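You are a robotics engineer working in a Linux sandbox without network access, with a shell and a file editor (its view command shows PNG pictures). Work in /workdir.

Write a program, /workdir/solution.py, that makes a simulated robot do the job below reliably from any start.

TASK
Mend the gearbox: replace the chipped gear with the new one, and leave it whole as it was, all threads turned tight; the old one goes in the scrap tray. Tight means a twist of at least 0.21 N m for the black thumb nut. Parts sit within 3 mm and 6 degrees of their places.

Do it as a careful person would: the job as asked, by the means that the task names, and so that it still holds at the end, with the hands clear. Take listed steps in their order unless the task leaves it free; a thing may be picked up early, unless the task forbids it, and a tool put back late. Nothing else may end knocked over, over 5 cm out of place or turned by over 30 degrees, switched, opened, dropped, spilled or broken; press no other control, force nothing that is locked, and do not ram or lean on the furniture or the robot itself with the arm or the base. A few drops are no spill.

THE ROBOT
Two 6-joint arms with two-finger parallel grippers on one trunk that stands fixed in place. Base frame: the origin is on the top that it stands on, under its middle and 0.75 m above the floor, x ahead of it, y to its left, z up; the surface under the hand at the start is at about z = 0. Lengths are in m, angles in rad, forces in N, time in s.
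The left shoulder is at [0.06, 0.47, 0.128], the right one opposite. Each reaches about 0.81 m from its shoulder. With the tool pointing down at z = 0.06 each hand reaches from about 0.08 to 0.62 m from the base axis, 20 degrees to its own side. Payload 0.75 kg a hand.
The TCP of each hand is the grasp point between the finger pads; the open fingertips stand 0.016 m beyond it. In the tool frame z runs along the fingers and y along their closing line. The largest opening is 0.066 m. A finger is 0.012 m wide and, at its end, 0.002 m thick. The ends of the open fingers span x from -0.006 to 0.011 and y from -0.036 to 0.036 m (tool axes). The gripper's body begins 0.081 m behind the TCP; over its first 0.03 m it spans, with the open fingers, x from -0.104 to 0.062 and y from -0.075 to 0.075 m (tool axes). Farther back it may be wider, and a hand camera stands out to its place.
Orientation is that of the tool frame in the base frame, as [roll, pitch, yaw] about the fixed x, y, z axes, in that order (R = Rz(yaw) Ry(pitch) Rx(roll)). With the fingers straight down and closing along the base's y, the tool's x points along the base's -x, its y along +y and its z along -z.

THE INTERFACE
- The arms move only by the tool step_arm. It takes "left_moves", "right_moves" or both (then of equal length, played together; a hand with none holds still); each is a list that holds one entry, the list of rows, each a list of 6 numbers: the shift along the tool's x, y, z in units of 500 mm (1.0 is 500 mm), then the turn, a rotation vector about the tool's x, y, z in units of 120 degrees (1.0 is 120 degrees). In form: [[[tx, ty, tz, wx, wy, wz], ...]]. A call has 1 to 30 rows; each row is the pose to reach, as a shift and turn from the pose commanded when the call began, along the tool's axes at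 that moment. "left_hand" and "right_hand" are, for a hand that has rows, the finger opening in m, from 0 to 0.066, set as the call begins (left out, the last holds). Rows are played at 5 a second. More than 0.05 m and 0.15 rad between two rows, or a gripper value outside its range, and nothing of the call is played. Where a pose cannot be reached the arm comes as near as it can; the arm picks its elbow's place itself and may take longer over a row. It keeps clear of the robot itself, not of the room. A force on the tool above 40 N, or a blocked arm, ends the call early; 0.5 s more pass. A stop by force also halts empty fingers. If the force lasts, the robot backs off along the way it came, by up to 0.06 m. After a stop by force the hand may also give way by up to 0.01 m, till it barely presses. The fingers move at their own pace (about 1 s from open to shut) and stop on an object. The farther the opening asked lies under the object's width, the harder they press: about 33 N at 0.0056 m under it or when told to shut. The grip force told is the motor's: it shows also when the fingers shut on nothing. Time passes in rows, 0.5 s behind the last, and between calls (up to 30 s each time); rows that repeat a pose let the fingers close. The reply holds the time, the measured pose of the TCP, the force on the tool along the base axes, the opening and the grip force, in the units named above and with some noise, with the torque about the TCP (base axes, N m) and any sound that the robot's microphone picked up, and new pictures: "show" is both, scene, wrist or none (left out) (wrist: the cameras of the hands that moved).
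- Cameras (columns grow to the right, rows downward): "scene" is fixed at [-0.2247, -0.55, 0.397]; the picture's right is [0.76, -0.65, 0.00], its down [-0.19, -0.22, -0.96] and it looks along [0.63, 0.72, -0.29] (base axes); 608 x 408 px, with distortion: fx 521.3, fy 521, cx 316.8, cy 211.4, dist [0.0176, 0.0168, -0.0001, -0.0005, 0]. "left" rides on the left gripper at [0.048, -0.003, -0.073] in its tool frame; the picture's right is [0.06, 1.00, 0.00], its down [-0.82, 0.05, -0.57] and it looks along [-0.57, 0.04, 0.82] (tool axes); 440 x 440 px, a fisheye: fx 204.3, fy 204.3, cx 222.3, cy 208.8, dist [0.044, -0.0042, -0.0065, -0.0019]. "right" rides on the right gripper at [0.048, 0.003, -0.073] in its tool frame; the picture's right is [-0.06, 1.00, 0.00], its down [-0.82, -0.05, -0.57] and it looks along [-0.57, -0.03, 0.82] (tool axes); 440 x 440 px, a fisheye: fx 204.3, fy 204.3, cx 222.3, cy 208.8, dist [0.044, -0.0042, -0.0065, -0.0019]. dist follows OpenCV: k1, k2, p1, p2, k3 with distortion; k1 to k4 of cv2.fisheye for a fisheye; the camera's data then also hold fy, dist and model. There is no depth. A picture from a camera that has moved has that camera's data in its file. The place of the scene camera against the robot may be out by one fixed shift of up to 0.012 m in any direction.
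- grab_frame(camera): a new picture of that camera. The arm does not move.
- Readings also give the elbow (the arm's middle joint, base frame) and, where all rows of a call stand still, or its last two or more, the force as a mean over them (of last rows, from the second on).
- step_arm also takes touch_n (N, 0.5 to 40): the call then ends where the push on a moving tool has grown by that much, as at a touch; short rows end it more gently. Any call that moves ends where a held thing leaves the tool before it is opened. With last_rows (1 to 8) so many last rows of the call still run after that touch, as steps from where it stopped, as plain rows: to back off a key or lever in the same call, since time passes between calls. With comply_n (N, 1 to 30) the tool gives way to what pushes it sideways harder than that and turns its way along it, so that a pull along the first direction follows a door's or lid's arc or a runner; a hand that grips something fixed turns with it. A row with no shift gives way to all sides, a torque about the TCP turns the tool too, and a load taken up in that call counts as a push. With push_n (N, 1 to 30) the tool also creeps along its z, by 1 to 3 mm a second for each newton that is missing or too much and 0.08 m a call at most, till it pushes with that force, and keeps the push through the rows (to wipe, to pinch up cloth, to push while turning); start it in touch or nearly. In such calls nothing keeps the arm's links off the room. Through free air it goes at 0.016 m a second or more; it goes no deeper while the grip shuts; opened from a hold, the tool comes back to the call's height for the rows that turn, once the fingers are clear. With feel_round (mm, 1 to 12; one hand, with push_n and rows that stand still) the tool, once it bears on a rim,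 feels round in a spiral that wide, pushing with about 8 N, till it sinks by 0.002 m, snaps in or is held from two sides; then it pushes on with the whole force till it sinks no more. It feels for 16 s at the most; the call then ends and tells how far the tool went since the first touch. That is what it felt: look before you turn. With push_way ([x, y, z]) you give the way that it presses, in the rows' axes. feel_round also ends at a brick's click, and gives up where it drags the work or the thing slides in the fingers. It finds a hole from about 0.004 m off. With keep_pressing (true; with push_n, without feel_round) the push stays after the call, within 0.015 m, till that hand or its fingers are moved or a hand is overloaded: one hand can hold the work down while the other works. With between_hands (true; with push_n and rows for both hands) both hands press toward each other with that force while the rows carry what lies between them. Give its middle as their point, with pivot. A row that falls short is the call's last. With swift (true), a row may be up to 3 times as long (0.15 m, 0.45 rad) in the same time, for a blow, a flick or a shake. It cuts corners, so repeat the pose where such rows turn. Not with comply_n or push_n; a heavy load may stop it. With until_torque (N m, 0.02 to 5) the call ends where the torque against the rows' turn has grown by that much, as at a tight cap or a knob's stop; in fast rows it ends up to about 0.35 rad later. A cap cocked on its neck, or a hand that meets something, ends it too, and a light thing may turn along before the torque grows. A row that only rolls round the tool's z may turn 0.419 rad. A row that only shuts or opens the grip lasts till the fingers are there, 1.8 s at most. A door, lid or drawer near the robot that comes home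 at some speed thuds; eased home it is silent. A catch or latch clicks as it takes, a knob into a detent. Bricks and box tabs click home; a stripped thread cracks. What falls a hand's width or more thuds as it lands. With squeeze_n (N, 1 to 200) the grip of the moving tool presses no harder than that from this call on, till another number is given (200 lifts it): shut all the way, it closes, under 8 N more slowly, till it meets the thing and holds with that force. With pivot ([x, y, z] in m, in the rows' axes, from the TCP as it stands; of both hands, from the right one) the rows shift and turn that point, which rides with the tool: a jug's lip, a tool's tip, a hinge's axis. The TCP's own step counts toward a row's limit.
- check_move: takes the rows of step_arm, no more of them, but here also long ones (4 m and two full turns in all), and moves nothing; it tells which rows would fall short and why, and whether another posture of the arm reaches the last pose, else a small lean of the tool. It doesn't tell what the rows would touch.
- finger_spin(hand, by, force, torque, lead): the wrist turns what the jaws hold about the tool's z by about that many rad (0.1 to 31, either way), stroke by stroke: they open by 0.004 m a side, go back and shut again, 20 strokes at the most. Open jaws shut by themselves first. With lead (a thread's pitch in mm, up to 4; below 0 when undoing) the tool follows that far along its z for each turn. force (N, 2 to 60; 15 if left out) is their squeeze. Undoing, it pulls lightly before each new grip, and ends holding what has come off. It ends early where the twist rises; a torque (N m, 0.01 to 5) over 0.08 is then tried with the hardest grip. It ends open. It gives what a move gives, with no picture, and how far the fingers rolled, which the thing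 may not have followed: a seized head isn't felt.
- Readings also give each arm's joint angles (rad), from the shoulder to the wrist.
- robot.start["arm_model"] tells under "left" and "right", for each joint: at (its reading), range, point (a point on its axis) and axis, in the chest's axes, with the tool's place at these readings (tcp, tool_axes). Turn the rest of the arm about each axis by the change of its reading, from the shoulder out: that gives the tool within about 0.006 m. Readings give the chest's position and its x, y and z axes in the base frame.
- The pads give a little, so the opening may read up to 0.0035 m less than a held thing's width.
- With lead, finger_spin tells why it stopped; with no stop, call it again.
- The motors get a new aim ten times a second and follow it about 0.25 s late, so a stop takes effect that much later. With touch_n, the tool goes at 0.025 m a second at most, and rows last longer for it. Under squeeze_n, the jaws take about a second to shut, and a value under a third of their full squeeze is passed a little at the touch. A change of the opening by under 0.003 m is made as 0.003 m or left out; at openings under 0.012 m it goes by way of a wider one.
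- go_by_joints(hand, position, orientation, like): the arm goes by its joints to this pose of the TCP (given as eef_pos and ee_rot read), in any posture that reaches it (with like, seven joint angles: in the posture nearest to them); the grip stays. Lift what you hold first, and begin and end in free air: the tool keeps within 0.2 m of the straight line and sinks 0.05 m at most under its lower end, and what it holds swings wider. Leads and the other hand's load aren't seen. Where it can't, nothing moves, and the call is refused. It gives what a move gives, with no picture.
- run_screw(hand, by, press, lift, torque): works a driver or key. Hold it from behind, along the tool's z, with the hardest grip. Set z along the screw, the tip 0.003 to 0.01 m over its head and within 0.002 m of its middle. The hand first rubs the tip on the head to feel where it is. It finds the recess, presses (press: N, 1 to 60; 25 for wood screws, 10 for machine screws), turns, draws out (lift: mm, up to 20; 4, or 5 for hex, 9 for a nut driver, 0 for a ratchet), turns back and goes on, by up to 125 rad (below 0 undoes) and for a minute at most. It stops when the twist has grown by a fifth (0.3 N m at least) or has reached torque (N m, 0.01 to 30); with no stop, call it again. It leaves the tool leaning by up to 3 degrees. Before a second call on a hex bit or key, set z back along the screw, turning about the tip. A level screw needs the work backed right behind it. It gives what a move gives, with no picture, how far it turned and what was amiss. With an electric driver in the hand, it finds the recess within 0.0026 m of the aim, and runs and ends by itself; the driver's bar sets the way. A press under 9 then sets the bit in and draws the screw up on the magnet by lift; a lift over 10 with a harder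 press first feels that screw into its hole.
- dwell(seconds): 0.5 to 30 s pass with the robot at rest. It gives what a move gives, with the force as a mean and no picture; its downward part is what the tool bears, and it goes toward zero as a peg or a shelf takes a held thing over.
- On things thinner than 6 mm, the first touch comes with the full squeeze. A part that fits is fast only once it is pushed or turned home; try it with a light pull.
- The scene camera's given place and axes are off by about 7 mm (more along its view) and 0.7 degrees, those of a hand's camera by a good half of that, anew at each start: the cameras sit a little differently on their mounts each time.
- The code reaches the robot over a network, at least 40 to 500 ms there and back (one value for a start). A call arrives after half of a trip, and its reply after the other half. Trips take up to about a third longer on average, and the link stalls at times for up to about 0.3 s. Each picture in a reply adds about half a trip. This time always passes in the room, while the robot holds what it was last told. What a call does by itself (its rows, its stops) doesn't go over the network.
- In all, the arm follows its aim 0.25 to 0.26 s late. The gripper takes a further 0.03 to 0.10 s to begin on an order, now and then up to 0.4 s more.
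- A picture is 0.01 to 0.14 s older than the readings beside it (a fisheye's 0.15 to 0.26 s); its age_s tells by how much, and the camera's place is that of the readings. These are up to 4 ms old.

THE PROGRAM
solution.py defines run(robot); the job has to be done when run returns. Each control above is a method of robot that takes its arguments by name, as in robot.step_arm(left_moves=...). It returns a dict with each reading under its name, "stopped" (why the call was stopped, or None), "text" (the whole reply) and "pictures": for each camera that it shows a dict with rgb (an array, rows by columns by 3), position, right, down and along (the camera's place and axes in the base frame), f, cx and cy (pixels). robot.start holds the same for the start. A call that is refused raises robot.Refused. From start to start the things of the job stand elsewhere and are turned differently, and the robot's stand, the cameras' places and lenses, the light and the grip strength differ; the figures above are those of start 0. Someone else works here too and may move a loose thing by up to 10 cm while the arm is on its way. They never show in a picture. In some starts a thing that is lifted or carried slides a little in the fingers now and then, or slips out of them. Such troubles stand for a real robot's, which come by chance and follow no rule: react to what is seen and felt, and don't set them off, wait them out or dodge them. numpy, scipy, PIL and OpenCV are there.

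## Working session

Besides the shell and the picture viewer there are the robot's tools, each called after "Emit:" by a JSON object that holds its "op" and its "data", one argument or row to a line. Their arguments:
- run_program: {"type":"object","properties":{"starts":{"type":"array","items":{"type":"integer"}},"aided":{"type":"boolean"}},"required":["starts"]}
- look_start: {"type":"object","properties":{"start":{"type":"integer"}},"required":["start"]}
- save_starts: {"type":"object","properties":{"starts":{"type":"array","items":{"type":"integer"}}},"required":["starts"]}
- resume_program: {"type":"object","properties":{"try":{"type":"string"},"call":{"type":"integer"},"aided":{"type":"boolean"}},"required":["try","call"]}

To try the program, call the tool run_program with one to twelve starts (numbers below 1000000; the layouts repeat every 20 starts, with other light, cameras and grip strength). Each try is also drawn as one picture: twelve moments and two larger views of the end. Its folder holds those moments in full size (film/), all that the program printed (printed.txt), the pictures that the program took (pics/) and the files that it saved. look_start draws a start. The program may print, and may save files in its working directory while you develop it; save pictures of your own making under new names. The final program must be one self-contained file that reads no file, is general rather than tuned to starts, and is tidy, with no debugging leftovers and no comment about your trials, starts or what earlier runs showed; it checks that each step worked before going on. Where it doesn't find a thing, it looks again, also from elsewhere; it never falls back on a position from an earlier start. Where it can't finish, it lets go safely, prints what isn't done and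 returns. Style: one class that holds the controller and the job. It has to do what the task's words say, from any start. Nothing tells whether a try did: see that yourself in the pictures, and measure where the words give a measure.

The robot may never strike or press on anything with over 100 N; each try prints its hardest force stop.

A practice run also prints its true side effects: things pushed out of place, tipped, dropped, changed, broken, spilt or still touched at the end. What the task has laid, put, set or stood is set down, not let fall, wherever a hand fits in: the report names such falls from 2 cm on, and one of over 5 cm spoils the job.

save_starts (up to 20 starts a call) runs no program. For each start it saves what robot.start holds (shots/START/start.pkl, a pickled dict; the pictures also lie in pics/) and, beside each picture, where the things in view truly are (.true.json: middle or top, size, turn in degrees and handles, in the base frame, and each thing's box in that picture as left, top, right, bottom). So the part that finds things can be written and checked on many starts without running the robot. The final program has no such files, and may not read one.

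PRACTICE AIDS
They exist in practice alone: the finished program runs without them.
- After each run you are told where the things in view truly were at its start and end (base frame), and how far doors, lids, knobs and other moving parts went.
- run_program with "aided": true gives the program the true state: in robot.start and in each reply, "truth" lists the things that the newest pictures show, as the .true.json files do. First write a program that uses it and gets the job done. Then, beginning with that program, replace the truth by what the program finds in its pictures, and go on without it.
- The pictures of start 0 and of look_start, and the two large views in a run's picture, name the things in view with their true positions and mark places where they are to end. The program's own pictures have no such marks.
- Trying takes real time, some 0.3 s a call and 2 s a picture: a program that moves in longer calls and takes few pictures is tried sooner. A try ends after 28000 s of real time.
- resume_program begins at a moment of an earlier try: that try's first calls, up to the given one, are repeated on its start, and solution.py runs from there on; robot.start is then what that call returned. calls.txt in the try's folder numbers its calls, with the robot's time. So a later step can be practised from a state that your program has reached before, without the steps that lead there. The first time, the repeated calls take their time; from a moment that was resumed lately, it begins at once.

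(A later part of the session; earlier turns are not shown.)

```bash
cd /workdir && sed -n 480,900p job.py
```

```text
SHAFT_Y, STUD_Y = 0.022, 0.092
SHAFT_TOP, STUD_TOP = 0.113, 0.123
GEAR_HEIGHT = 0.0128
LAYER = [0.0362 + 0.0131 * k for k in range(5)]
PLATE_Z, NUT_Z = 0.101, 0.111
THREAD_PITCH, THREAD_LENGTH = 0.00125, 0.0075
LEAST_SCORE = 0.45  # how well plain edges have to match; teeth score less
BASE = (0.065, 0.1347)
HOUSING = np.array([[46.4, 50], [20.5, 109.7], [-20.5, 109.7], [-46.4, 50],
                    [-50.2, -54.7], [-20.3, -109.7], [20.3, -109.7], [50.2, -54.7]]) / 1000


def pins(bottom, margin=0.0):
    """The posts, studs and shafts from a height upward."""
    sizes = ((STUD_Y, 0.0105, PLATE_Z), (STUD_Y, 0.0045, STUD_TOP), (SHAFT_Y, 0.0075, SHAFT_TOP))
    return [prism(ring(radius + margin, 12) + [0, side * y], bottom, top, UNSEEN)
            for side in (-1, 1) for y, radius, top in sizes if top > bottom]


def fixed_solids():
    """What stays in place: base, housing, bolts, pins and the three lowest gears."""
    solids = [prism(oblong(*BASE), 0.0009, 0.0104, BLUE),
              prism(bevelled(HOUSING, 0.003), 0.0104, 0.0316, GREY)]
    solids += [prism(ring(0.0073, 12) + at, 0.0104, 0.0152, GREY) for at in oblong(0.05, 0.12)]
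    for y, radius, top in ((-SHAFT_Y, 0.031, LAYER[1]), (SHAFT_Y, 0.022, LAYER[2])):
        solids.append(prism(ring(radius, 16) + [0, y], 0.0316, top, UNSEEN))
    return solids + pins(0.0316)


def circle_marks(radius, z, count, y=0.0):
    """Marks are points on a part's upper edges, each followed by its edge's direction."""
    around = ring(1, count)
    return np.c_[radius * around + [0, y], np.full(count, z), -around[:, 1], around[:, 0], np.zeros(count)]


def line_marks(begin, end, z, count):
    points = np.linspace([*begin, z], [*end, z], count)
    return np.c_[points, np.tile(unit(points[-1] - points[0]), (count, 1))]


def make_part(name, sort, y, z, radius, height, solids, marks):
    """A loose part; its frame lies in the middle of its underside.

    It has under_marks if it matters which way is up, and side_tilts at which it can lie on its side.
    """
    return Record(name=name, sort=sort, seat=frame([0, y, z]), pose=frame([0, y, z]), fitted=True,
                  radius=radius, height=height, solids=solids, teeth=0, least_score=LEAST_SCORE,
                  marks=np.vstack(marks), far_marks=np.vstack(marks), under_marks=None,
                  side_tilts=[] if sort == "plate" else [np.pi / 2],
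                  pin_top=STUD_TOP if z >= PLATE_Z else SHAFT_TOP)


def make_gear(name, teeth, side, layer, hub=False):
    """A gear of module 2 mm, with a tooth on its x axis."""
    pitch = 0.001 * teeth
    solids = [prism(ring(pitch + 0.002), 0, GEAR_HEIGHT, UNSEEN)]
    tooth = np.vstack([line_marks([pitch - 0.0013, 0.00105 * s], [pitch + 0.0003, 0.00055 * s],
                                  GEAR_HEIGHT, 2) for s in (-1, 1)]
                      + [circle_marks(pitch - 0.0025, GEAR_HEIGHT, 2 * teeth)[1]])
    rim = [(tooth.reshape(-1, 3) @ rot([0, 0, 2 * np.pi * k / teeth])).reshape(-1, 6)
           for k in range(teeth)]
    middle = [circle_marks(0.0082, 0.025 if hub else GEAR_HEIGHT, 48)]
    if hub:
        solids.append(prism(ring(0.0135), GEAR_HEIGHT, 0.025, UNSEEN))
        middle.append(circle_marks(0.0133, 0.025, 36))
    gear = make_part(name, "gear", side * SHAFT_Y, LAYER[layer], pitch + 0.002, GEAR_HEIGHT,
                     solids, rim + middle)
    gear.teeth, gear.least_score = teeth, 0.36
    gear.far_marks = np.vstack([circle_marks(pitch - 0.0028, GEAR_HEIGHT, 56)] + middle)
    if hub:
        gear.under_marks = np.vstack(rim + middle[:1]) * [1, 1, 0, 1, 1, 0]
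        gear.side_tilts.append(2.38)
    return gear


def make_nut(name, side):
    solids = [prism(ring(0.0136), 0.0064, 0.0144, BLACK), prism(ring(0.008), 0, 0.0064, UNSEEN)]
    marks = [circle_marks(0.01315, 0.0144, 48), circle_marks(0.0041, 0.0144, 24)]
    nut = make_part(name, "nut", side * STUD_Y, NUT_Z, 0.0137, 0.0144, solids, marks)
    nut.under_marks = np.vstack([circle_marks(0.0134, 0.0064, 48), circle_marks(0.0082, 0, 48),
                                 circle_marks(0.0043, 0, 16)])
    return nut


def make_plate():
    solids = [prism(bevelled(oblong(x, y), 0.004), 0, 0.01, STEEL)
              for x, y in ((0.0232, 0.0452), (0.0151, 0.1079))]
    edges = np.array([[[23, 2], [23, 41]], [[15, 48], [15, 104]], [[2, 108], [11, 108]]]) / 1000
    marks = [line_marks(*(edge * signs), 0.01, count)
             for signs in oblong(1, 1) for edge, count in zip(edges, (8, 10, 5))]
    marks += [circle_marks(radius, 0.01, count, side * y) for side in (-1, 1)
              for radius, count, y in ((0.0078, 28, SHAFT_Y), (0.0045, 14, STUD_Y))]
    return make_part("end plate", "plate", 0, PLATE_Z, 0.0233, 0.01, solids, marks)


def make_collar():
    return make_part("bronze collar", "collar", -SHAFT_Y, LAYER[4], 0.013, 0.012,
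                     [prism(ring(0.013), 0, 0.012, UNSEEN)],
                     [circle_marks(0.0124, 0.012, 40), circle_marks(0.008, 0.012, 32)])


def make_parts():
    """The parts in the order in which they come off, the chipped gear last."""
    chipped = make_gear("chipped gear", 25, -1, 1)
    chipped.least_score = 0.26
    return [make_nut("left thumb nut", 1), make_nut("right thumb nut", -1),
            make_plate(), make_collar(),
            make_gear("hub gear", 25, 1, 3, hub=True),
            make_gear("nineteen-tooth gear", 19, -1, 3),
            make_gear("left twenty-two-tooth gear", 22, 1, 2),
            make_gear("right twenty-two-tooth gear", 22, -1, 2), chipped]


def with_marks(part, marks):
    return Record(**{**vars(part), "marks": marks, "far_marks": marks})


def over_pin(part, within=0.006):
    return part.pose is not None and norm((part.pose - part.seat)[:2, 3]) < within


def is_fallen(pose):
    return pose[2, 2] < np.cos(np.pi / 4)


def is_upside_down(pose):
    return pose[2, 2] < -np.cos(np.pi / 6)


def underside(part, pose):
    return min(np.vstack(solid[:2])[:, 2].min() for solid in moved(part.solids, pose))


def footprint(part):
    """Discs (x, y, z, radius) that cover the part's underside, in its own frame."""
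    spots = np.linspace(-0.092, 0.092, 9) if part.sort == "plate" else [0]
    return np.array([[0, y, 0, part.radius] for y in spots])


def cells_under(part, margin):
    return np.any([disc(apply(part.pose, centre), radius + margin)
                   for *centre, radius in footprint(part)], axis=0)


# ---------------------------------------------------------------- finding loose parts
# The shiny parts turn from white to black in the hand's shadow, so they are matched by the
# direction of their edges alone, as a complex number with twice the edge's angle.

# Spreads of a pose: shifts along x, y, z and turns about x, y.
LYING = [0.004, 0.004, 0.0008, 0.005, 0.005]
LYING_ASKEW = [0.004, 0.004, 0.004, 0.11, 0.11]
SEATED = [0.0008, 0.0008, 0.0008, 0.01, 0.01]
COCKED = [0.002, 0.002, 0.003, 0.13, 0.13]
HELD = [0.0015, 0.0006, 0.0007, 0.012, 0.015]
HELD_ASKEW = [0.005, 0.001, 0.004, 0.03, 0.2]


def edge_fields(view):
    """The picture's edge directions, once blurred and once sharp."""
    logs = np.log(cv2.GaussianBlur(view.rgb, (0, 0), 0.6) + 12)
    logs += 1.5 * (logs - logs.mean(2, keepdims=True))
    dx, dy = (cv2.Scharr(logs, -1, 1 - k, k) / 32 for k in (0, 1))
    energy = (dx * dx + dy * dy).sum(2)
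    scale = view.open / (energy + cv2.GaussianBlur(energy, (0, 0), 1.5) + 0.006)
    sharp = np.dstack([(dy * dy - dx * dx).sum(2), (-2 * dx * dy).sum(2)]) * 1.5 * scale[..., None]
    return cv2.GaussianBlur(sharp, (0, 0), 1.8), sharp


def mark_pixels(view, marks, poses):
    """Pixels and doubled directions of the marks for each of many poses."""
    poses = (inv(view.camera) @ poses).astype(np.float32)
    points = np.vstack([marks[:, :3], marks[:, :3] + 5e-4 * marks[:, 3:]]).astype(np.float32)
    pixels = project(view, points @ poses[:, :3, :3].transpose(0, 2, 1) + poses[:, None, :3, 3])
    pixels, ahead = np.split(pixels, 2, axis=1)
    x, y = np.moveaxis(unit(ahead - pixels), -1, 0)
    return pixels, np.dstack([x * x - y * y, 2 * x * y])


def edge_scores(view, field, marks, poses):
    scores = np.zeros(len(poses))
    for first in range(0, len(poses), 2000):
        pixels, directions = mark_pixels(view, marks, poses[first:first + 2000])
        scores[first:first + 2000] = (sample(field, pixels) * directions).sum(2).mean(1)
    return scores


def varied(part, pose, steps, axes=np.eye(3)):
    """The pose shifted, and turned about the part's top, by each step along the given axes."""
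    top = apply(pose, [0, 0, part.height])
    turns = Rotation.from_rotvec(steps[:, 3:] @ axes.T).as_matrix()
    moves = np.tile(np.eye(4), (len(steps), 1, 1))
    moves[:, :3, :3], moves[:, :3, 3] = turns, top - turns @ top + steps[:, :3] @ axes.T
    return moves @ pose


def climb(view, part, guess, spread, axes, random):
    """Narrows a cloud of poses down on the best one, first in the blurred field."""
    mean, scatter = np.zeros(6), np.diag(spread)
    far = norm((view.camera - guess)[:3, 3]) > 0.19
    for field, marks in zip(view.fields, (part.far_marks if far else part.marks, part.marks)):
        for _ in range(8):
            steps = mean + random.normal(size=(300, len(scatter))) @ scatter
            steps = steps.clip(-2.2 * spread, 2.2 * spread)
            scores = edge_scores(view, field, marks, varied(part, guess, steps, axes))
            best = steps[np.argsort(0.004 * ((steps / spread) ** 2).sum(1) - scores)[:30]]
            mean, scatter = best.mean(0), (best - mean) / np.sqrt(30)
        scatter = np.diag(np.minimum(spread, [0.0007] * 3 + [0.04, 0.04, 0.03]))
    pose = varied(part, guess, mean[None], axes)
    shown = sample(view.open, mark_pixels(view, part.marks, pose)[0]).mean()
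    return Record(pose=pose[0], score=edge_scores(view, field, part.marks, pose)[0] / max(shown, 0.6))


def match(view, part, guess, spread, axes=np.eye(3)):
    """The part's pose within about twice the spread of the guess, and its score."""
    random, pitch = np.random.default_rng(0), 2 * np.pi / part.teeth if part.teeth else 0
    spread = np.r_[spread, 0.03 if part.sort == "plate" else pitch / 4 + 1e-6]
    return max((climb(view, part, guess @ level([0, 0, 0], share * pitch), spread, axes, random)
                for share in (0, 0.25, 0.5, -0.25)), key=lambda found: found.score)


def likelier(part, plain, askew):
    """A pose askew must score clearly better, above all for a small part."""
    return askew if askew.score > plain.score + (0.06 if part.radius < 0.015 else 0.025) else plain


def match_lying(view, part, guess, floor):
    """The same for a part that lies loose; its rim has to show, since the bores look alike."""
    flat = level([*guess[:2, 3], floor], yaw_of(guess))
    found = likelier(part, match(view, part, flat, LYING), match(view, part, guess, LYING_ASKEW))
    rim = edge_scores(view, view.fields[1], part.marks[:len(part.marks) // 2], found.pose[None])
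    return Record(pose=found.pose, score=min(found.score, 2.2 * rim[0]))


def match_on_pin(view, part, guess, spread=SEATED):
    """The same for a part on the gearbox, without the edges that pins or the hand's load hide."""
    eye = view.camera[:3, 3]
    screens = pins(guess[2, 3] + part.height + 0.001, 0.002) + moved(view.load, view.camera)
    shown = first_hit(screens, eye, unit(apply(guess, part.marks[:, :3]) - eye)) < 0
    if shown.mean() < 0.2:
        return Record(pose=guess, score=0.0)
    return match(view, with_marks(part, part.marks[shown]), guess, spread)


def match_caught(view, part, guess):
    """The same for a part that may have caught anywhere on its pin, straight or cocked."""
    straight = level([*part.seat[:2, 3], guess[2, 3]], yaw_of(guess))
    return likelier(part, match_on_pin(view, part, straight), match_on_pin(view, part, guess, COCKED))


def match_on_side(view, part, spot):
    """The pose near a spot in which the part, lying on its side, best stands out from the wood."""
    cells = spot + np.dstack(np.meshgrid(*[np.arange(-36, 37) * part.radius / 16] * 2))
    points, eye = np.insert(cells, 2, part.radius, axis=2), view.camera[:3, 3]
    rgb = sample(view.rgb, project(view, apply(inv(view.camera), points)))
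    blueness, greenness, steepness = from_above(view, part.radius, cells=cells)
    odd = ~looks_wooden(blueness, greenness) | (rgb.mean(2) + 6 < np.median(rgb.mean(2)) / 2)
    brush = cv2.getStructuringElement(cv2.MORPH_ELLIPSE, (13, 13))
    cues = [*cv2.split(edge_fields(Record(rgb=rgb, open=steepness > 0))[1]),
            cv2.morphologyEx(np.float32(odd & (steepness > 0)), cv2.MORPH_CLOSE, brush)]
    options = []
    for tilt, yaw in product(part.side_tilts, np.arange(48) * np.pi / 24):
        pose = level([*spot, 0], yaw) @ pitched(tilt) @ frame([0, 0, -part.height / 2])
        pose = above(pose, -underside(part, pose))
        hits = first_hit(moved(part.solids, pose), eye, unit(points - eye).reshape(-1, 3))
        shape = np.float32(hits >= 0).reshape(odd.shape)
        dy, dx = np.gradient(cv2.GaussianBlur(shape, (0, 0), 1))
        kernels = [*np.array([dy * dy - dx * dx, -2 * dx * dy]) * 0.7 / (dx * dx + dy * dy).sum(),
                   (2 * shape - cv2.dilate(shape, brush)) * 0.3 / shape.sum()]
        _, score, _, (column, row) = cv2.minMaxLoc(
            sum(cv2.filter2D(cue, -1, kernel, borderType=0) for cue, kernel in zip(cues, kernels)))
        options.append(Record(pose=frame([*(cells[row, column] - spot), 0]) @ pose,
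                              score=score * part.least_score / LEAST_SCORE))
    return max(options, key=lambda option: option.score)


def match_any_way(view, part, guess, floor):
    """The pose of a part that has fallen near the guess: upright, upside down or on its side."""
    spot = apply(guess, [0, 0, part.height / 2])[:2]
    turn = frame([0, 0, -underside(part, pitched(np.pi))]) @ pitched(np.pi)
    if is_fallen(guess):
        guess = guess @ turn if is_upside_down(guess) else frame([*spot, floor])
    best = match_lying(view, part, guess, floor)
    if part.under_marks is not None:
        marks = np.c_[apply(turn, part.under_marks[:, :3]), part.under_marks[:, 3:] @ turn[:3, :3]]
        found = match_lying(view, with_marks(part, marks), guess, floor)
        if found.score > best.score * (0.72 if part.sort == "nut" else 1):  # a nut's neck is faint
            best = Record(pose=found.pose @ turn, score=found.score)
    if part.side_tilts and best.score < 1.22 * part.least_score:
        found = match_on_side(view, part, spot)
        if found.score > part.least_score:
            best = found
    return best


def spread_over(spots, poses):
    """Each of the poses shifted to each of the spots on the table."""
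    poses = np.tile(poses, (len(spots), 1, 1, 1))
    poses[..., :2, 3] += spots[:, None]
    return poses.reshape(-1, 4, 4)


def resting(part, poses, heights):
    """Level poses let down onto a chart of heights: lying flat and, at a step, also leaning."""
    rim = np.vstack([ring(radius - 0.002, 24) + [x, y] for x, y, _, radius in footprint(part)[::4]])
    under = at_cells(heights, rim @ poses[:, :2, :2].transpose(0, 2, 1) + poses[:, None, :2, 3])
    slopes = 1.5 * under @ np.linalg.pinv(rim).T
    flat, leaning = poses.copy(), poses.copy()
    flat[:, 2, 3] += at_cells(heights, poses[:, :2, 3])
    leaning[:, 2, 3] += (under - slopes @ rim.T).max(1)
    turns = Rotation.from_rotvec(np.arctan(slopes) @ [[0, -1, 0], [1, 0, 0]])
    leaning[:, :3, :3] = poses[:, :3, :3] @ turns.as_matrix()
    poses = np.vstack([flat, leaning[np.abs(turns.magnitude() - 0.32) < 0.29]])
    return poses[poses[:, 2, 3] < 0.045]


def best_apart(poses, scores):
    """The three best poses that do not lie next to a better one."""
    poses, best = poses[np.argsort(-scores)], []
    while len(poses) and len(best) < 3:
        best.append(poses[0])
        poses = poses[norm((poses - poses[0])[:, :2, 3], axis=1) > 0.012]
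    return best


def scan(view, part, allowed, heights):
    """The likeliest poses of a part that lies on one of the allowed cells, seen from afar."""
    blueness, greenness, steepness = from_above(view, part.height)
    allowed, shapes = allowed & (steepness > 0.68), [level([x, y, 0]) for x, y in oblong(1, 1) * CELL / 4]
    if part.sort == "plate":
        allowed &= cv2.blur(1.0 * looks_wooden(blueness, greenness), (7, 7)) < 0.3
        shapes = [level([0, 0, 0], yaw_of(part.pose) + turn) for turn in np.arange(-1.56, 1.57, 0.04)]
    poses = resting(part, spread_over(CELLS[allowed], above(np.array(shapes), 0.001)), heights)
    poses = poses[(unit(view.camera[:3, 3] - poses[:, :3, 3]) * poses[:, :3, 2]).sum(1) > 0.55]
    field = sum(view.fields) / 2
    for pose in best_apart(poses, edge_scores(view, field, part.far_marks[::2], poses)):
        found = match(view, part, pose, LYING_ASKEW)
        found.score = (found.score + edge_scores(view, field, part.far_marks, found.pose[None])[0]) / 2
        if found.score > 0.25:
            yield found


def scan_on_side(view, part, allowed):
    """Upright poses at the spots where the part seems to lie on its side, with wood around it."""
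    blueness, greenness, steepness = from_above(view, part.radius)
    odd, allowed = 1.0 - looks_wooden(blueness, greenness), allowed & (steepness > 0.68)
    middle, around = (cv2.GaussianBlur(odd, (0, 0), size * part.radius / CELL) for size in (0.4, 1.2))
    for pose in best_apart(spread_over(CELLS[allowed], [np.eye(4)]), (middle - around)[allowed]):
        found = match_on_side(view, part, pose[:2, 3])
        if found.score > 0.9 * part.least_score:
            yield Record(pose=frame(apply(found.pose, [0, 0, part.height / 2]) * [1, 1, 0]), score=found.score)


OPEN = 0.066
TRAVEL_Z = 0.17
REACH = ([0.02, 0.13, 0.17, 0.25], [0.595, 0.565, 0.55, 0.5])  # by height, from the shoulder
SWING = 1.9  # how far the wrist is rolled either way
GRIP_POINT = np.array([0.003, 0, TIP + 0.004])  # where a held part's frame lies in the tool's
PINCH_POINT = GRIP_POINT - [0, 0, 0.006]  # where the fingertips pinch it
TWIST_AIM, TWIST_LEAST = 0.4, 0.32  # N m as read, which includes the wrist's friction
LEAN_AHEAD, LEAN_BACK = 0.62, -0.87  # the hand's pitch when it takes a fallen part, and lays it
RETRIES = 5
SHIFT_UNIT, TURN_UNIT = 0.5, np.radians(120)


def opening_for(part):
    return min(OPEN, 2 * part.radius + 0.016)


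def is_square(grip):
    return grip[2, 2] < -np.cos(0.14) and norm(grip[:3, 3] - GRIP_POINT) < 0.007


def is_crosswise(grip):
    return is_fallen(downward([0, 0, 0], 0) @ grip)


def laying(part, grip, position, yaw):
    """The tool pose that lays a part flat or, if it is held crosswise, turned on by a quarter."""
    if not is_crosswise(grip):
        return level(position, yaw - heading(inv(grip))) @ inv(grip)
    tool = downward(position, yaw) @ pitched(LEAN_BACK) @ frame(-PINCH_POINT)
    return above(tool, position[2] - underside(part, tool @ grip))


def upright_grasps(arm, part):
    """Tool poses for taking a part, and their drawbacks."""
    square = -arm.side * np.pi / 2
    turns, pitches = np.arange(72) * np.pi / 36, (0, 0.35, -0.35)
    if over_pin(part):
        turns, pitches = np.array([square - yaw_of(part.pose)]), (0,)
    elif part.sort == "plate":
        turns = np.array([square, -square])
    if part.teeth:  # a finger spans two teeth
        period = (2 - part.teeth % 2) * np.pi / part.teeth
        turns += wrap(np.pi / part.teeth + np.pi / 2 - turns, period)
    turns, pitches = np.array(list(product(turns, pitches))).T
    tools = [part.pose @ downward([0, 0, 0.006], turn) @ pitched(pitch) @ frame(-PINCH_POINT)
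             for turn, pitch in zip(turns, pitches)]
    return np.array(tools), 2 * (pitches != 0) + 1.5 * (turns != square) * (part.sort == "plate")


def crosswise_grasps(part):
    """The same for a fallen part: across a level diameter, best leaning toward its top."""
    x, y = part.pose[:2, 2]
    middle = apply(part.pose, [0, 0, 0.6 * part.height]) - [0, 0, 0.002 * np.hypot(x, y)]
    turns = np.arange(0, 6.2, np.pi / 18 if is_upside_down(part.pose) else np.pi)
    turns, pitches = np.array(list(product(turns, np.linspace(-0.5, 1, 4) * LEAN_AHEAD))).T
    tools = [downward(middle, np.arctan2(y, x) + turn) @ pitched(pitch) @ frame(-PINCH_POINT)
             for turn, pitch in zip(turns, pitches)]
    wrong_way = (turns != 0) * np.hypot(x, y) * (part.under_marks is not None)
    return np.array(tools), LEAN_AHEAD - pitches + 0.8 * wrong_way


class GearboxRepair:
    """The controller of both arms, and the job."""

    def __init__(self, robot):
        self.robot = robot
        self.reply = robot.start
        self.arms = {name: self.make_arm(name) for name in ("left", "right")}
```

```bash
cd /workdir && sed -n 900,1320p job.py
```

```text
        self.arms = {name: self.make_arm(name) for name in ("left", "right")}
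        self.stack = make_parts()
        self.new_gear = make_gear("new gear", 25, -1, 1)
        self.new_gear.fitted, self.new_gear.pose = False, None
        self.fixed_gear = make_gear("fixed gear", 19, 1, 1)
        self.parts = self.stack + [self.new_gear, self.fixed_gear]
        self.bare, self.seen = np.zeros((2, *CELLS.shape[:2]))
        self.active = self.arms["left"]
        self.snags = []
        self.base = self.tall = self.tray = self.relay = None
        self.read_joints()

    def make_arm(self, name):
        model = self.robot.start["arm_model"][name]
        chest = np.round(self.robot.start["chest position"], 3)
        tool_axes = Rotation.from_matrix(np.transpose(model["tool_axes"])).as_matrix()
        limits = np.array(model["range"])[JOINTS].T + [[0.03], [-0.03]]
        limits[0, 2] = 0.33
        arm = Record(name=name, side=1 if name == "left" else -1, limits=limits,
                     zero=np.array(model["at"])[JOINTS], axes=unit(np.array(model["axis"])[JOINTS]),
                     points=np.array(model["point"])[JOINTS] + chest,
                     tool=frame(model["tcp"] + chest, tool_axes), stand=np.eye(4),
                     errors=np.zeros(len(ERROR_SIZE)), sightings=[], wind=np.zeros(6),
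                     held=None, grip=None)
        arm.mount = inv(arm.tool) @ make_view(self.robot.start["pictures"][name]).read
        return arm

    # ------------------------------------------------------------ readings and moves

    def call(self, control, **arguments):
        self.reply = getattr(self.robot, control)(**arguments)
        self.read_joints()
        return self.reply

    def read_joints(self):
        """The joint and the pose readings are both rounded, so their mean is used."""
        for name, arm in self.arms.items():
            q = np.array(self.reply[name + "_joint angles"])[JOINTS]
            axes = Rotation.from_euler("xyz", self.reply[name + "_ee_rot"]).as_matrix()
            arm.q = (q + joints_for(arm, frame(self.reply[name + "_eef_pos"], axes), q)) / 2

    def gap(self, arm):
        return self.reply[arm.name + "_finger_gap"]

    def grips(self, arm, part):
        return -0.002 < 2 * part.radius - self.gap(arm) < (0.012 if part.teeth else 0.005)

    @staticmethod
    def tool(arm):
        return chain(arm, arm.q, arm.errors)[0]

    def step(self, arm, rows, opening=None, **options):
        """Plays rows in m and rad along the tool's axes; tells whether they ran to their end."""
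        rows = np.asarray(rows) / np.repeat([SHIFT_UNIT, TURN_UNIT], 3)
        options[arm.name + "_moves"] = [rows.tolist()]
        if opening is not None:
            options[arm.name + "_hand"] = float(min(opening, OPEN))
        start = arm.q
        stopped = self.call("step_arm", **options)["stopped"]
        wind = np.where(np.abs(arm.q - start) > 0.003, np.sign(arm.q - start) * DEAD_BAND, arm.wind)
        arm.wind = np.zeros(6) if stopped else wind
        if arm.held and ("left the tool" in str(stopped) or not self.grips(arm, arm.held)):
            part, arm.held = arm.held, None
            part.pose = self.tool(arm) @ arm.grip
            raise RuntimeError(f"the {part.name} slipped out of the fingers")
        return not stopped

    def play(self, arm, path, **options):
        """Plays a path of joint angles, leading each joint by its dead band."""
        for begin in range(0, len(path), 30):
            start, rows = arm.q, []
            origin, wind, aim = inv(chain(arm, start + arm.wind)[0]), arm.wind, start
            for q in path[begin:begin + 30]:
                moves = np.abs(q - aim) > 0.0004 + 0.1 * DEAD_BAND
                wind = np.where(moves, np.sign(q - aim) * DEAD_BAND, wind)
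                aim = np.where(moves, q, aim)
                rows.append(difference(origin @ chain(arm, aim + wind)[0], np.eye(4)))
            if not self.step(arm, rows, **options):
                return False
            followed = (arm.q - start) * np.sign(wind) > 0.003
            arm.wind = np.where(followed, wind, np.clip(aim + wind - arm.q, -DEAD_BAND, DEAD_BAND))
        return True

    def line(self, arm, goal, pace=0.02, start=None):
        """Joint path along a straight line, slowing down at its end."""
        q = arm.q if start is None else start
        pose = chain(arm, q, arm.errors)[0]
        shift = goal[:3, 3] - pose[:3, 3]
        swing = self.wrist_turn(arm, goal) - self.wrist_turn(arm, pose)
        lean = rotvec(rot([0, 0, -swing]) @ goal[:3, :3] @ pose[:3, :3].T)
        count = int(max(norm(shift) / pace, (abs(swing) + norm(lean)) / 0.1)) + 1
        shares = np.arange(1.0, count + 1)
        if norm(shift) / count > 0.006 or abs(swing) > 0.1:
            shares = np.r_[0.3, shares[:-1], count - 0.4, count - 0.1, count]
        path = []
        for share in shares / count:
            axes = rot([0, 0, swing * share]) @ rot(lean * share) @ pose[:3, :3]
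            q = joints_for(arm, frame(pose[:3, 3] + shift * share, axes), q, arm.errors)
            path.append(q)
        return path

    @staticmethod
    def shoulder(arm):
        return apply(arm.stand, arm.points[1] + arm.errors[12:15])

    def bearing(self, arm, positions):
        """The heading from the arm's shoulder to one position or many."""
        x, y = ((positions - self.shoulder(arm)) @ arm.stand[:3, :2]).T
        return np.arctan2(y, x) + rotvec(arm.stand[:3, :3])[2]

    def wrist_turn(self, arm, pose):
        """The pose's heading, counted so that it never passes the wrist's stop."""
        bearing = self.bearing(arm, pose[:3, 3])
        return bearing + wrap(heading(pose) - bearing)

    def reach(self, arm, poses):
        """How far tool poses lie beyond the arm's reach; negative if within."""
        wrists = (poses @ [*WRIST, 1])[..., :3]
        return (norm((wrists - self.shoulder(arm))[..., :2], axis=-1)
                - np.interp(wrists[..., 2] + WRIST[2], *REACH))

    def move(self, arm, goal, pace=0.02, **options):
        return self.play(arm, self.line(arm, goal, pace), **options)

    def travel(self, arm, goal, slack=0.0, **options):
        """Goes to the goal, if it is far then over the top, with the other arm out of the way.

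        With slack, it stays that far within its reach, and as near as it gets is near enough.
        """
        if arm is not self.active:
            self.rest(self.active)
            self.active = arm
        for pace in (0.025, 0.012, 0.006):
            pose, path, stops = self.tool(arm), [], [goal]
            if norm((goal - pose)[:2, 3]) > 0.03 or abs(wrap(heading(goal) - heading(pose))) > 0.3:
                stops[:0] = [downward([*end[:2, 3], TRAVEL_Z], heading(end)) for end in (pose, goal)
                             if end[2, 3] < TRAVEL_Z - 0.012]
            for stop in stops:
                inward = unit((self.shoulder(arm) - stop[:3, 3]) * [1, 1, 0])
                stop = frame(inward * max(0, self.reach(arm, stop) + slack)) @ stop
                path += self.line(arm, stop, pace, path[-1] if path else None)
            if self.play(arm, path, **options) and (slack or norm((self.tool(arm) - stop)[:3, 3]) < 0.02):
                return
        raise RuntimeError(f"the {arm.name} arm is held up on its way")

    def rest(self, arm):
        self.travel(arm, arm.stand @ downward([0.26, arm.side * 0.45, 0.25], -arm.side * 0.5))

    def trim(self, arm, goal, point, within, turn_within=0.03, tries=5):
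        """Brings a point of the tool onto its goal sideways with the easy-going wrist alone."""
        for _ in range(tries):
            pose, jacobian, _ = chain(arm, arm.q, arm.errors)
            miss = np.r_[(apply(goal, point) - apply(pose, point))[:2], difference(goal, pose)[5]]
            if norm(miss[:2]) < within and abs(miss[2]) < turn_within:
                return
            jacobian[:3] += np.cross(jacobian[3:].T, pose[:3, :3] @ point).T
            step = np.linalg.solve(jacobian[[0, 1, 5], 3:], miss)
            self.play(arm, [arm.q + np.r_[0, 0, 0, np.clip(0.8 * step, -0.03, 0.03)]])

    def rise(self, arm, z):
        """Draws the tool straight up to a height, at a pace that a snag can stop."""
        goal = above(self.tool(arm), z - self.tool(arm)[2, 3])
        for _ in range(6):
            path = self.line(arm, goal, 0.005)
            if self.tool(arm)[2, 3] > chain(arm, path[-1], arm.errors)[0][2, 3] - 0.008:
                return
            self.play(arm, path)
        raise RuntimeError(f"the {arm.name} hand does not come free")

    def press(self, arm, force, turns, **options):
        """Presses straight down for as many rows as there are turns about the vertical."""
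        down = -self.tool(arm)[2, :3]
        self.step(arm, [[0, 0, 0, *(down * turn)] for turn in turns], push_n=force,
                  push_way=down.tolist(), **options)

    def set_fingers(self, arm, opening, **options):
        self.step(arm, np.zeros((1, 6)), opening, **options)

    # ------------------------------------------------------------ looking and calibration

    def snap(self, arm):
        """A picture from the hand at rest."""
        self.call("dwell", seconds=0.5)
        view = make_view(self.robot.grab_frame(camera=arm.name)["pictures"][arm.name])
        view.fingers = moved(finger_solids(self.gap(arm)), inv(arm.mount))
        load = moved(arm.held.solids, inv(arm.mount) @ arm.grip) if arm.held else []
        view.load = [(low, high, UNSEEN) for low, high, _ in load]
        view.open = open_pixels(view, view.fingers)
        view.fields = edge_fields(view)
        view.camera = self.tool(arm) @ arm.mount
        return view

    def gearbox(self):
        return sum((moved(part.solids, part.seat) for part in self.parts if part.fitted), fixed_solids())

    def track_gearbox(self, view, camera, reaches):
        solids = self.gearbox()
        return track(view, camera, lambda c: edge_sites(view, c, solids, moved(view.load, c)), reaches)

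    def look(self, arm, reaches=(5, 3, 2.5)):
        """A picture, which also updates the arm's calibration and the chart of the table."""
        view = self.snap(arm)
        fit = self.track_gearbox(view, view.camera, reaches)
        if fit.share > 0.75 and fit.count > 150:
            self.add_sighting(arm, fit)
            view.camera = self.tool(arm) @ arm.mount
        blueness, greenness, steepness = from_above(view, 0.004, self.gearbox())
        weight = steepness ** 4
        self.bare += (looks_wooden(blueness, greenness) - self.bare) * weight / (self.seen + weight + 1e-9)
        self.seen = np.minimum(self.seen + weight, 0.8)
        return view

    def look_from(self, arm, goal, *reaches):
        self.travel(arm, goal, 0.015, opening=None if arm.held else OPEN)
        return self.look(arm, *reaches)

    @staticmethod
    def add_sighting(arm, fit):
        lever = np.eye(6)
        lever[:3, 3:] = np.cross(np.eye(3), fit.camera[:3, 3]).T
        spread = 0.5 * lever @ inv(fit.information) @ lever.T
        spread += np.diag(np.square([0.0002] * 3 + [0.0008] * 3))
        arm.sightings.append((arm.q, fit.camera, inv(spread)))
        del arm.sightings[12:-30]
        arm.errors = fit_errors(arm)

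    def find_mount(self, arm):
        """Finds where the camera sits on the hand from the fingers against the table."""
        fits = []
        for x, y in ((0.28, 0.35), (0.2, 0.45), (0.24, 0.25), (0.32, 0.45)):
            self.travel(arm, downward([x, arm.side * y, 0.2], -arm.side * 1.2), opening=OPEN)
            view, gap = self.snap(arm), self.gap(arm)
            fits += [track(view, frame(shift) @ arm.mount, lambda mount: finger_sites(view, mount, gap),
                           (20, 10, 5, 2.5, 2.5), hold=[0.02] * 3 + [0.008] * 3)
                     for shift in product((-0.007, 0, 0.007), repeat=3)]
            best = max(fits, key=lambda fit: fit.share)
            if best.share > 0.95:
                break
        if best.share < 0.8:
            raise RuntimeError(f"the {arm.name} camera does not show its fingers")
        arm.mount = best.camera

    def find_gearbox(self, arm):
        for x, y, yaw in ((0.28, 0.12, -1.57), (0.27, 0.02, -1), (0.3, 0.3, 0), (0.2, 0, -1.57)):
            self.travel(arm, downward([x, arm.side * y, 0.22], arm.side * yaw), 0.015)
            view = self.snap(arm)
            base = find_base(view)
            fit = max((self.track_gearbox(view, inv(base @ level([0, 0, 0], flip)) @ view.camera,
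                                          (14, 10, 8, 5, 3, 2.5)) for flip in (0, np.pi)),
                      key=lambda option: option.share)
            if fit.share > 0.8 and fit.count > 200:
                seen = fit.camera @ inv(view.camera)
                stand = level([0, 0, 0], yaw_of(seen))
                arm.stand = frame((fit.camera - stand @ view.camera)[:3, 3] * [1, 1, 0]) @ stand
                self.add_sighting(arm, fit)
                return
        raise RuntimeError("the gearbox is not to be seen")

    def calibrate(self, arm):
        """Learns the arm's errors by viewing the gearbox from many sides."""
        self.find_mount(arm)
        self.find_gearbox(arm)
        for x, y, yaw in ((0, 0.1, -2.3), (-0.05, 0.03, -1.3), (0.01, 0, -1.57), (-0.02, 0, -0.6),
                          (0, 0.1, 0), (0, 0, 0.8), (0, 0, 1.5), (-0.02, -0.05, 0)):
            reaches = (20, 14) * (len(arm.sightings) < 3) + (8, 5, 3, 2.5)
            self.look_from(arm, downward([x, y * arm.side, 0.165], yaw * arm.side), reaches)
        if len(arm.sightings) < 5:
            raise RuntimeError(f"the {arm.name} arm could not be calibrated")

    def survey(self, arm, yaw=np.pi / 2):
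        """Pictures of the arm's side of the table."""
        views = []
        for x, y in ((0.17, 0.12), (0.36, 0.12), (0.37, 0.27), (0.22, 0.27), (0.37, 0.43)):
            goal = arm.stand @ downward([x, arm.side * y, 0.18], -arm.side * yaw)
            goal[0, 3] = min(goal[0, 3], 0.07)
            views.append(self.look_from(arm, goal))
        return views

    # ------------------------------------------------------------ room on the table

    def chart_tall_things(self):
        """Charts the heights of the leaning leaflet, the mast and the shoulders with their feet."""
        left, right = (self.shoulder(self.arms[name]) * [1, 1, 0] for name in ("left", "right"))
        self.base = level((left + right) / 2, np.arctan2(*((left - right)[:2] * [-1, 1])))
        self.base = self.base @ frame([-self.active.points[0, 0], 0, 0])
        taken = ~opened(self.bare > 0.5, 0.024)
        big = opened(taken & (np.abs(CELLS) > np.add(BASE, 0.01)).any(2), 0.15)
        self.tall = 0.02 * big + 2.5 * distances(~big)
        self.tall += 0.03 * (disc(left, 0.125) | disc(right, 0.125))
        self.tall[disc(left, 0.08) | disc(right, 0.08)] = 1
        for x in (-0.01, -0.06):
            self.tall[disc(apply(self.base, [x, 0, 0]), 0.05)] = 1

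    def heights_without(self, part):
        """Chart of the heights of the tray, the gearbox and all other parts."""
        solids = moved([prism(oblong(0.055, 0.07), 0, 0.028, UNSEEN),
                        prism(oblong(0.048, 0.063), 0, 0, UNSEEN)], self.tray) + fixed_solids()
        others = [other for other in self.parts if other is not part and other.pose is not None]
        for other in sorted(others, key=lambda each: each.pose[2, 3]):
            solids += moved(other.solids, other.pose)
        return relief(solids)

    def obstacles(self, part):
        """The same with the tall things, with what is not bare wood, and with what the fingers met."""
        odd = cv2.medianBlur((self.bare < 0.5).astype(np.uint8), 5) > 0
        odd &= (np.abs(CELLS) > BASE).any(2)
        if part.pose[2, 3] < 0.04:
            odd &= ~cells_under(part, 0.014)
        snags = [disc(snag, 0.008) * (snag[2] + 0.006) for snag in self.snags]
        return np.max([self.heights_without(part), self.tall, 0.02 * odd] + snags, axis=0)

    def rate(self, arm, part, tools, load=np.zeros((0, 4))):
        """For each tool pose, the room round the hand when open for the part, and a cost."""
        discs = np.vstack([hand_discs(opening_for(part)), load])
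        gaps = np.c_[clearances(self.obstacles(part), tools, discs), 0.01 - self.reach(arm, tools)]
        swing = np.abs(wrap(heading(tools) - self.bearing(arm, tools[:, :3, 3])))
        leaning_back = np.maximum(-tools[:, 2, 0], 0)
        wrist_too_straight = leaning_back * np.cos(swing) > 0.4
        gaps[wrist_too_straight | (swing > SWING - 0.15 - 0.25 * leaning_back)] = -1
        lowest = (tools[:, 2, :3] @ discs[:-len(load) or None, :3].T).min(1) + tools[:, 2, 3]
        return gaps.min(1), (np.exp(-gaps / 0.007).sum(1) + 300 * np.maximum(0.003 - lowest, 0)
                             + 0.01 * np.abs(wrap(heading(tools) + arm.side * np.pi / 2)))

    def grasp_pose(self, arm, part, like=None):
        """The best tool pose for taking the part, if need be among those like a given one."""
        tools, costs = crosswise_grasps(part) if is_fallen(part.pose) else upright_grasps(arm, part)
        costs += self.rate(arm, part, tools)[1]
        if like is not None:
            costs += 1e3 * (norm((tools - like)[:, :3, :3], axis=(1, 2)) > 0.45)
        return tools[costs.argmin()]

    def hover_pose(self, part, grasp):
        """The lowest pose over a grasp from which the wide open hand can safely look at it."""
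        tools = np.array([above(grasp @ frame([0, 0, -0.04]), z) for z in np.arange(0, 0.1, 0.01)])
        room = clearances(self.heights_without(part), tools, hand_discs(OPEN)).min(1)
        return tools[np.minimum(room, 0.003).argmax()]

    def free_spot(self, part, grip, *arms):
        """The first arm's tool pose for laying the part on a spot that is roomy for all the arms."""
        spots = CELLS[::2, ::2][self.bare[::2, ::2] > 0.5]
        x, y, _ = apply(inv(self.base), np.c_[spots, np.zeros(len(spots))]).T
        spans = np.array([norm(spots - self.shoulder(arm)[:2], axis=1) for arm in arms])
        usable = (x > 0.03) & (np.abs(y) < 0.54) & (spots[:, 0] < 0.2)
        usable &= (spans.min(0) > 0.2) & (spans.max(0) < 0.55)
        drawback = (0.02 * norm(spots, axis=1) + 0.1 * np.maximum(spans.max(0) - 0.48, 0)
                    + 0.15 * np.maximum(0.2 - np.hypot(x, y), 0) + 0.5 * np.maximum(spots[:, 0] - 0.07, 0))
        spots, drawback, room = spots[usable], drawback[usable], 0.026
        tools = spread_over(spots, [laying(part, grip, [0, 0, 0], k * np.pi / 6) for k in range(12)])
        load = footprint(part)
        load[:, :3] = apply(grip, load[:, :3])
        for arm in arms[::-1]:
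            rooms, costs = np.reshape(self.rate(arm, part, tools, load), (2, -1, 12))
            room = np.minimum(room, rooms[np.arange(len(spots)), costs.argmin(1)])
        if arms[0] is arms[-1] and self.stack[-1].fitted:
            for kept_free in (self.relay, self.new_gear.pose[:2, 3]):
                room = np.minimum(room, norm(spots - kept_free, axis=1) - 0.045 - footprint(part)[-1].sum())
        best = np.argmax(room - drawback)
        if room[best] < -0.002:
            raise RuntimeError(f"there is no room to put the {part.name} down")
        return tools[12 * best + costs[best].argmin()]

    def arm_for(self, *poses):
        """The arm that reaches all of these part poses best, or None if neither does."""
        strains = {}
        for name, arm in self.arms.items():
            tools = [downward([*pose[:2, 3], 0.15 if pose[2, 3] > 0.03 else 0.06], 0) for pose in poses]
            strain = max(self.reach(arm, tool) for tool in tools)
            if strain < 0 or len(poses) == 1:
                strains[name] = strain - 0.012 * (arm is self.active and strain < 0)
        return self.arms[min(strains, key=strains.get)] if strains else None

    # ------------------------------------------------------------ finding things

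    def spot(self, part, views):
        """Looks closely at what resembles the part in the pictures; tells whether it was there."""
        allowed = np.any([disc(self.shoulder(arm), 0.64) for arm in self.arms.values()], axis=0)
        allowed &= (self.tall == 0) & ~disc([0, SHAFT_Y], 0.022) & ~disc([0, -SHAFT_Y], 0.03)
        for other in self.parts:
            if other is not part and other.pose is not None and "plate" not in (part.sort, other.sort):
                allowed &= ~disc(other.pose[:, 3], 0.012)
        last, heights = part.pose, self.heights_without(part)
        options = [option for view in views for option in scan(view, part, allowed, heights)]
        if last is not None and part.side_tilts:
            options += [option for view in views for option in scan_on_side(view, part, allowed & (heights == 0))]
        for option in sorted(options, key=lambda each: -each.score)[:3]:
            if at_cells(allowed, option.pose[:2, 3]):
                part.pose = option.pose
                grasp = self.home_in(self.arm_for(part.pose), part, lost=True)
                if grasp is not None and at_cells(allowed, part.pose[:2, 3]):
                    return True
                allowed &= ~disc(option.pose[:, 3], 0.01)
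        part.pose = last
        return False

    def views_around(self, position):
        """Pictures of a place from one side after another, then of the whole table."""
        arm, room = self.arm_for(frame([*position[:2], 0])), distances(self.tall > 0)
        for swing in (0, 1.4, -1.4):
            goal = downward([*position[:2], TRAVEL_Z], self.bearing(arm, position) + swing)
            while at_cells(room, goal[:2, 3]) < 0.08 and abs(goal[0, 3]) > 0.07:
                goal[0, 3] *= 0.95
            yield [self.look_from(arm, goal)]
        for yaw in (np.pi / 2, 0.3):
            for other in sorted(self.arms.values(), key=lambda each: each is not self.active):
                yield self.survey(other, yaw)

    def on_its_pin(self, part, view):
        """Whether the part sits on its shaft or stud, at its seat or caught higher up."""
        heights = np.arange(0, part.pin_top - part.seat[2, 3], 0.003)
        best = max((match_caught(view, part, above(part.seat, z)) for z in heights),
                   key=lambda option: option.score - 50 * norm((option.pose - part.seat)[:2, 3]))
        if best.score > part.least_score:
            part.pose = best.pose
        return best.score > part.least_score

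    def search(self, part):
        """Finds a part that is not where it was thought to be."""
        last = np.zeros(3) if part.pose is None else part.pose[:3, 3]
        near_pin = over_pin(part, 0.015)
        for views in self.views_around(last):
            if near_pin and self.on_its_pin(part, views[0]) or self.spot(part, views):
```

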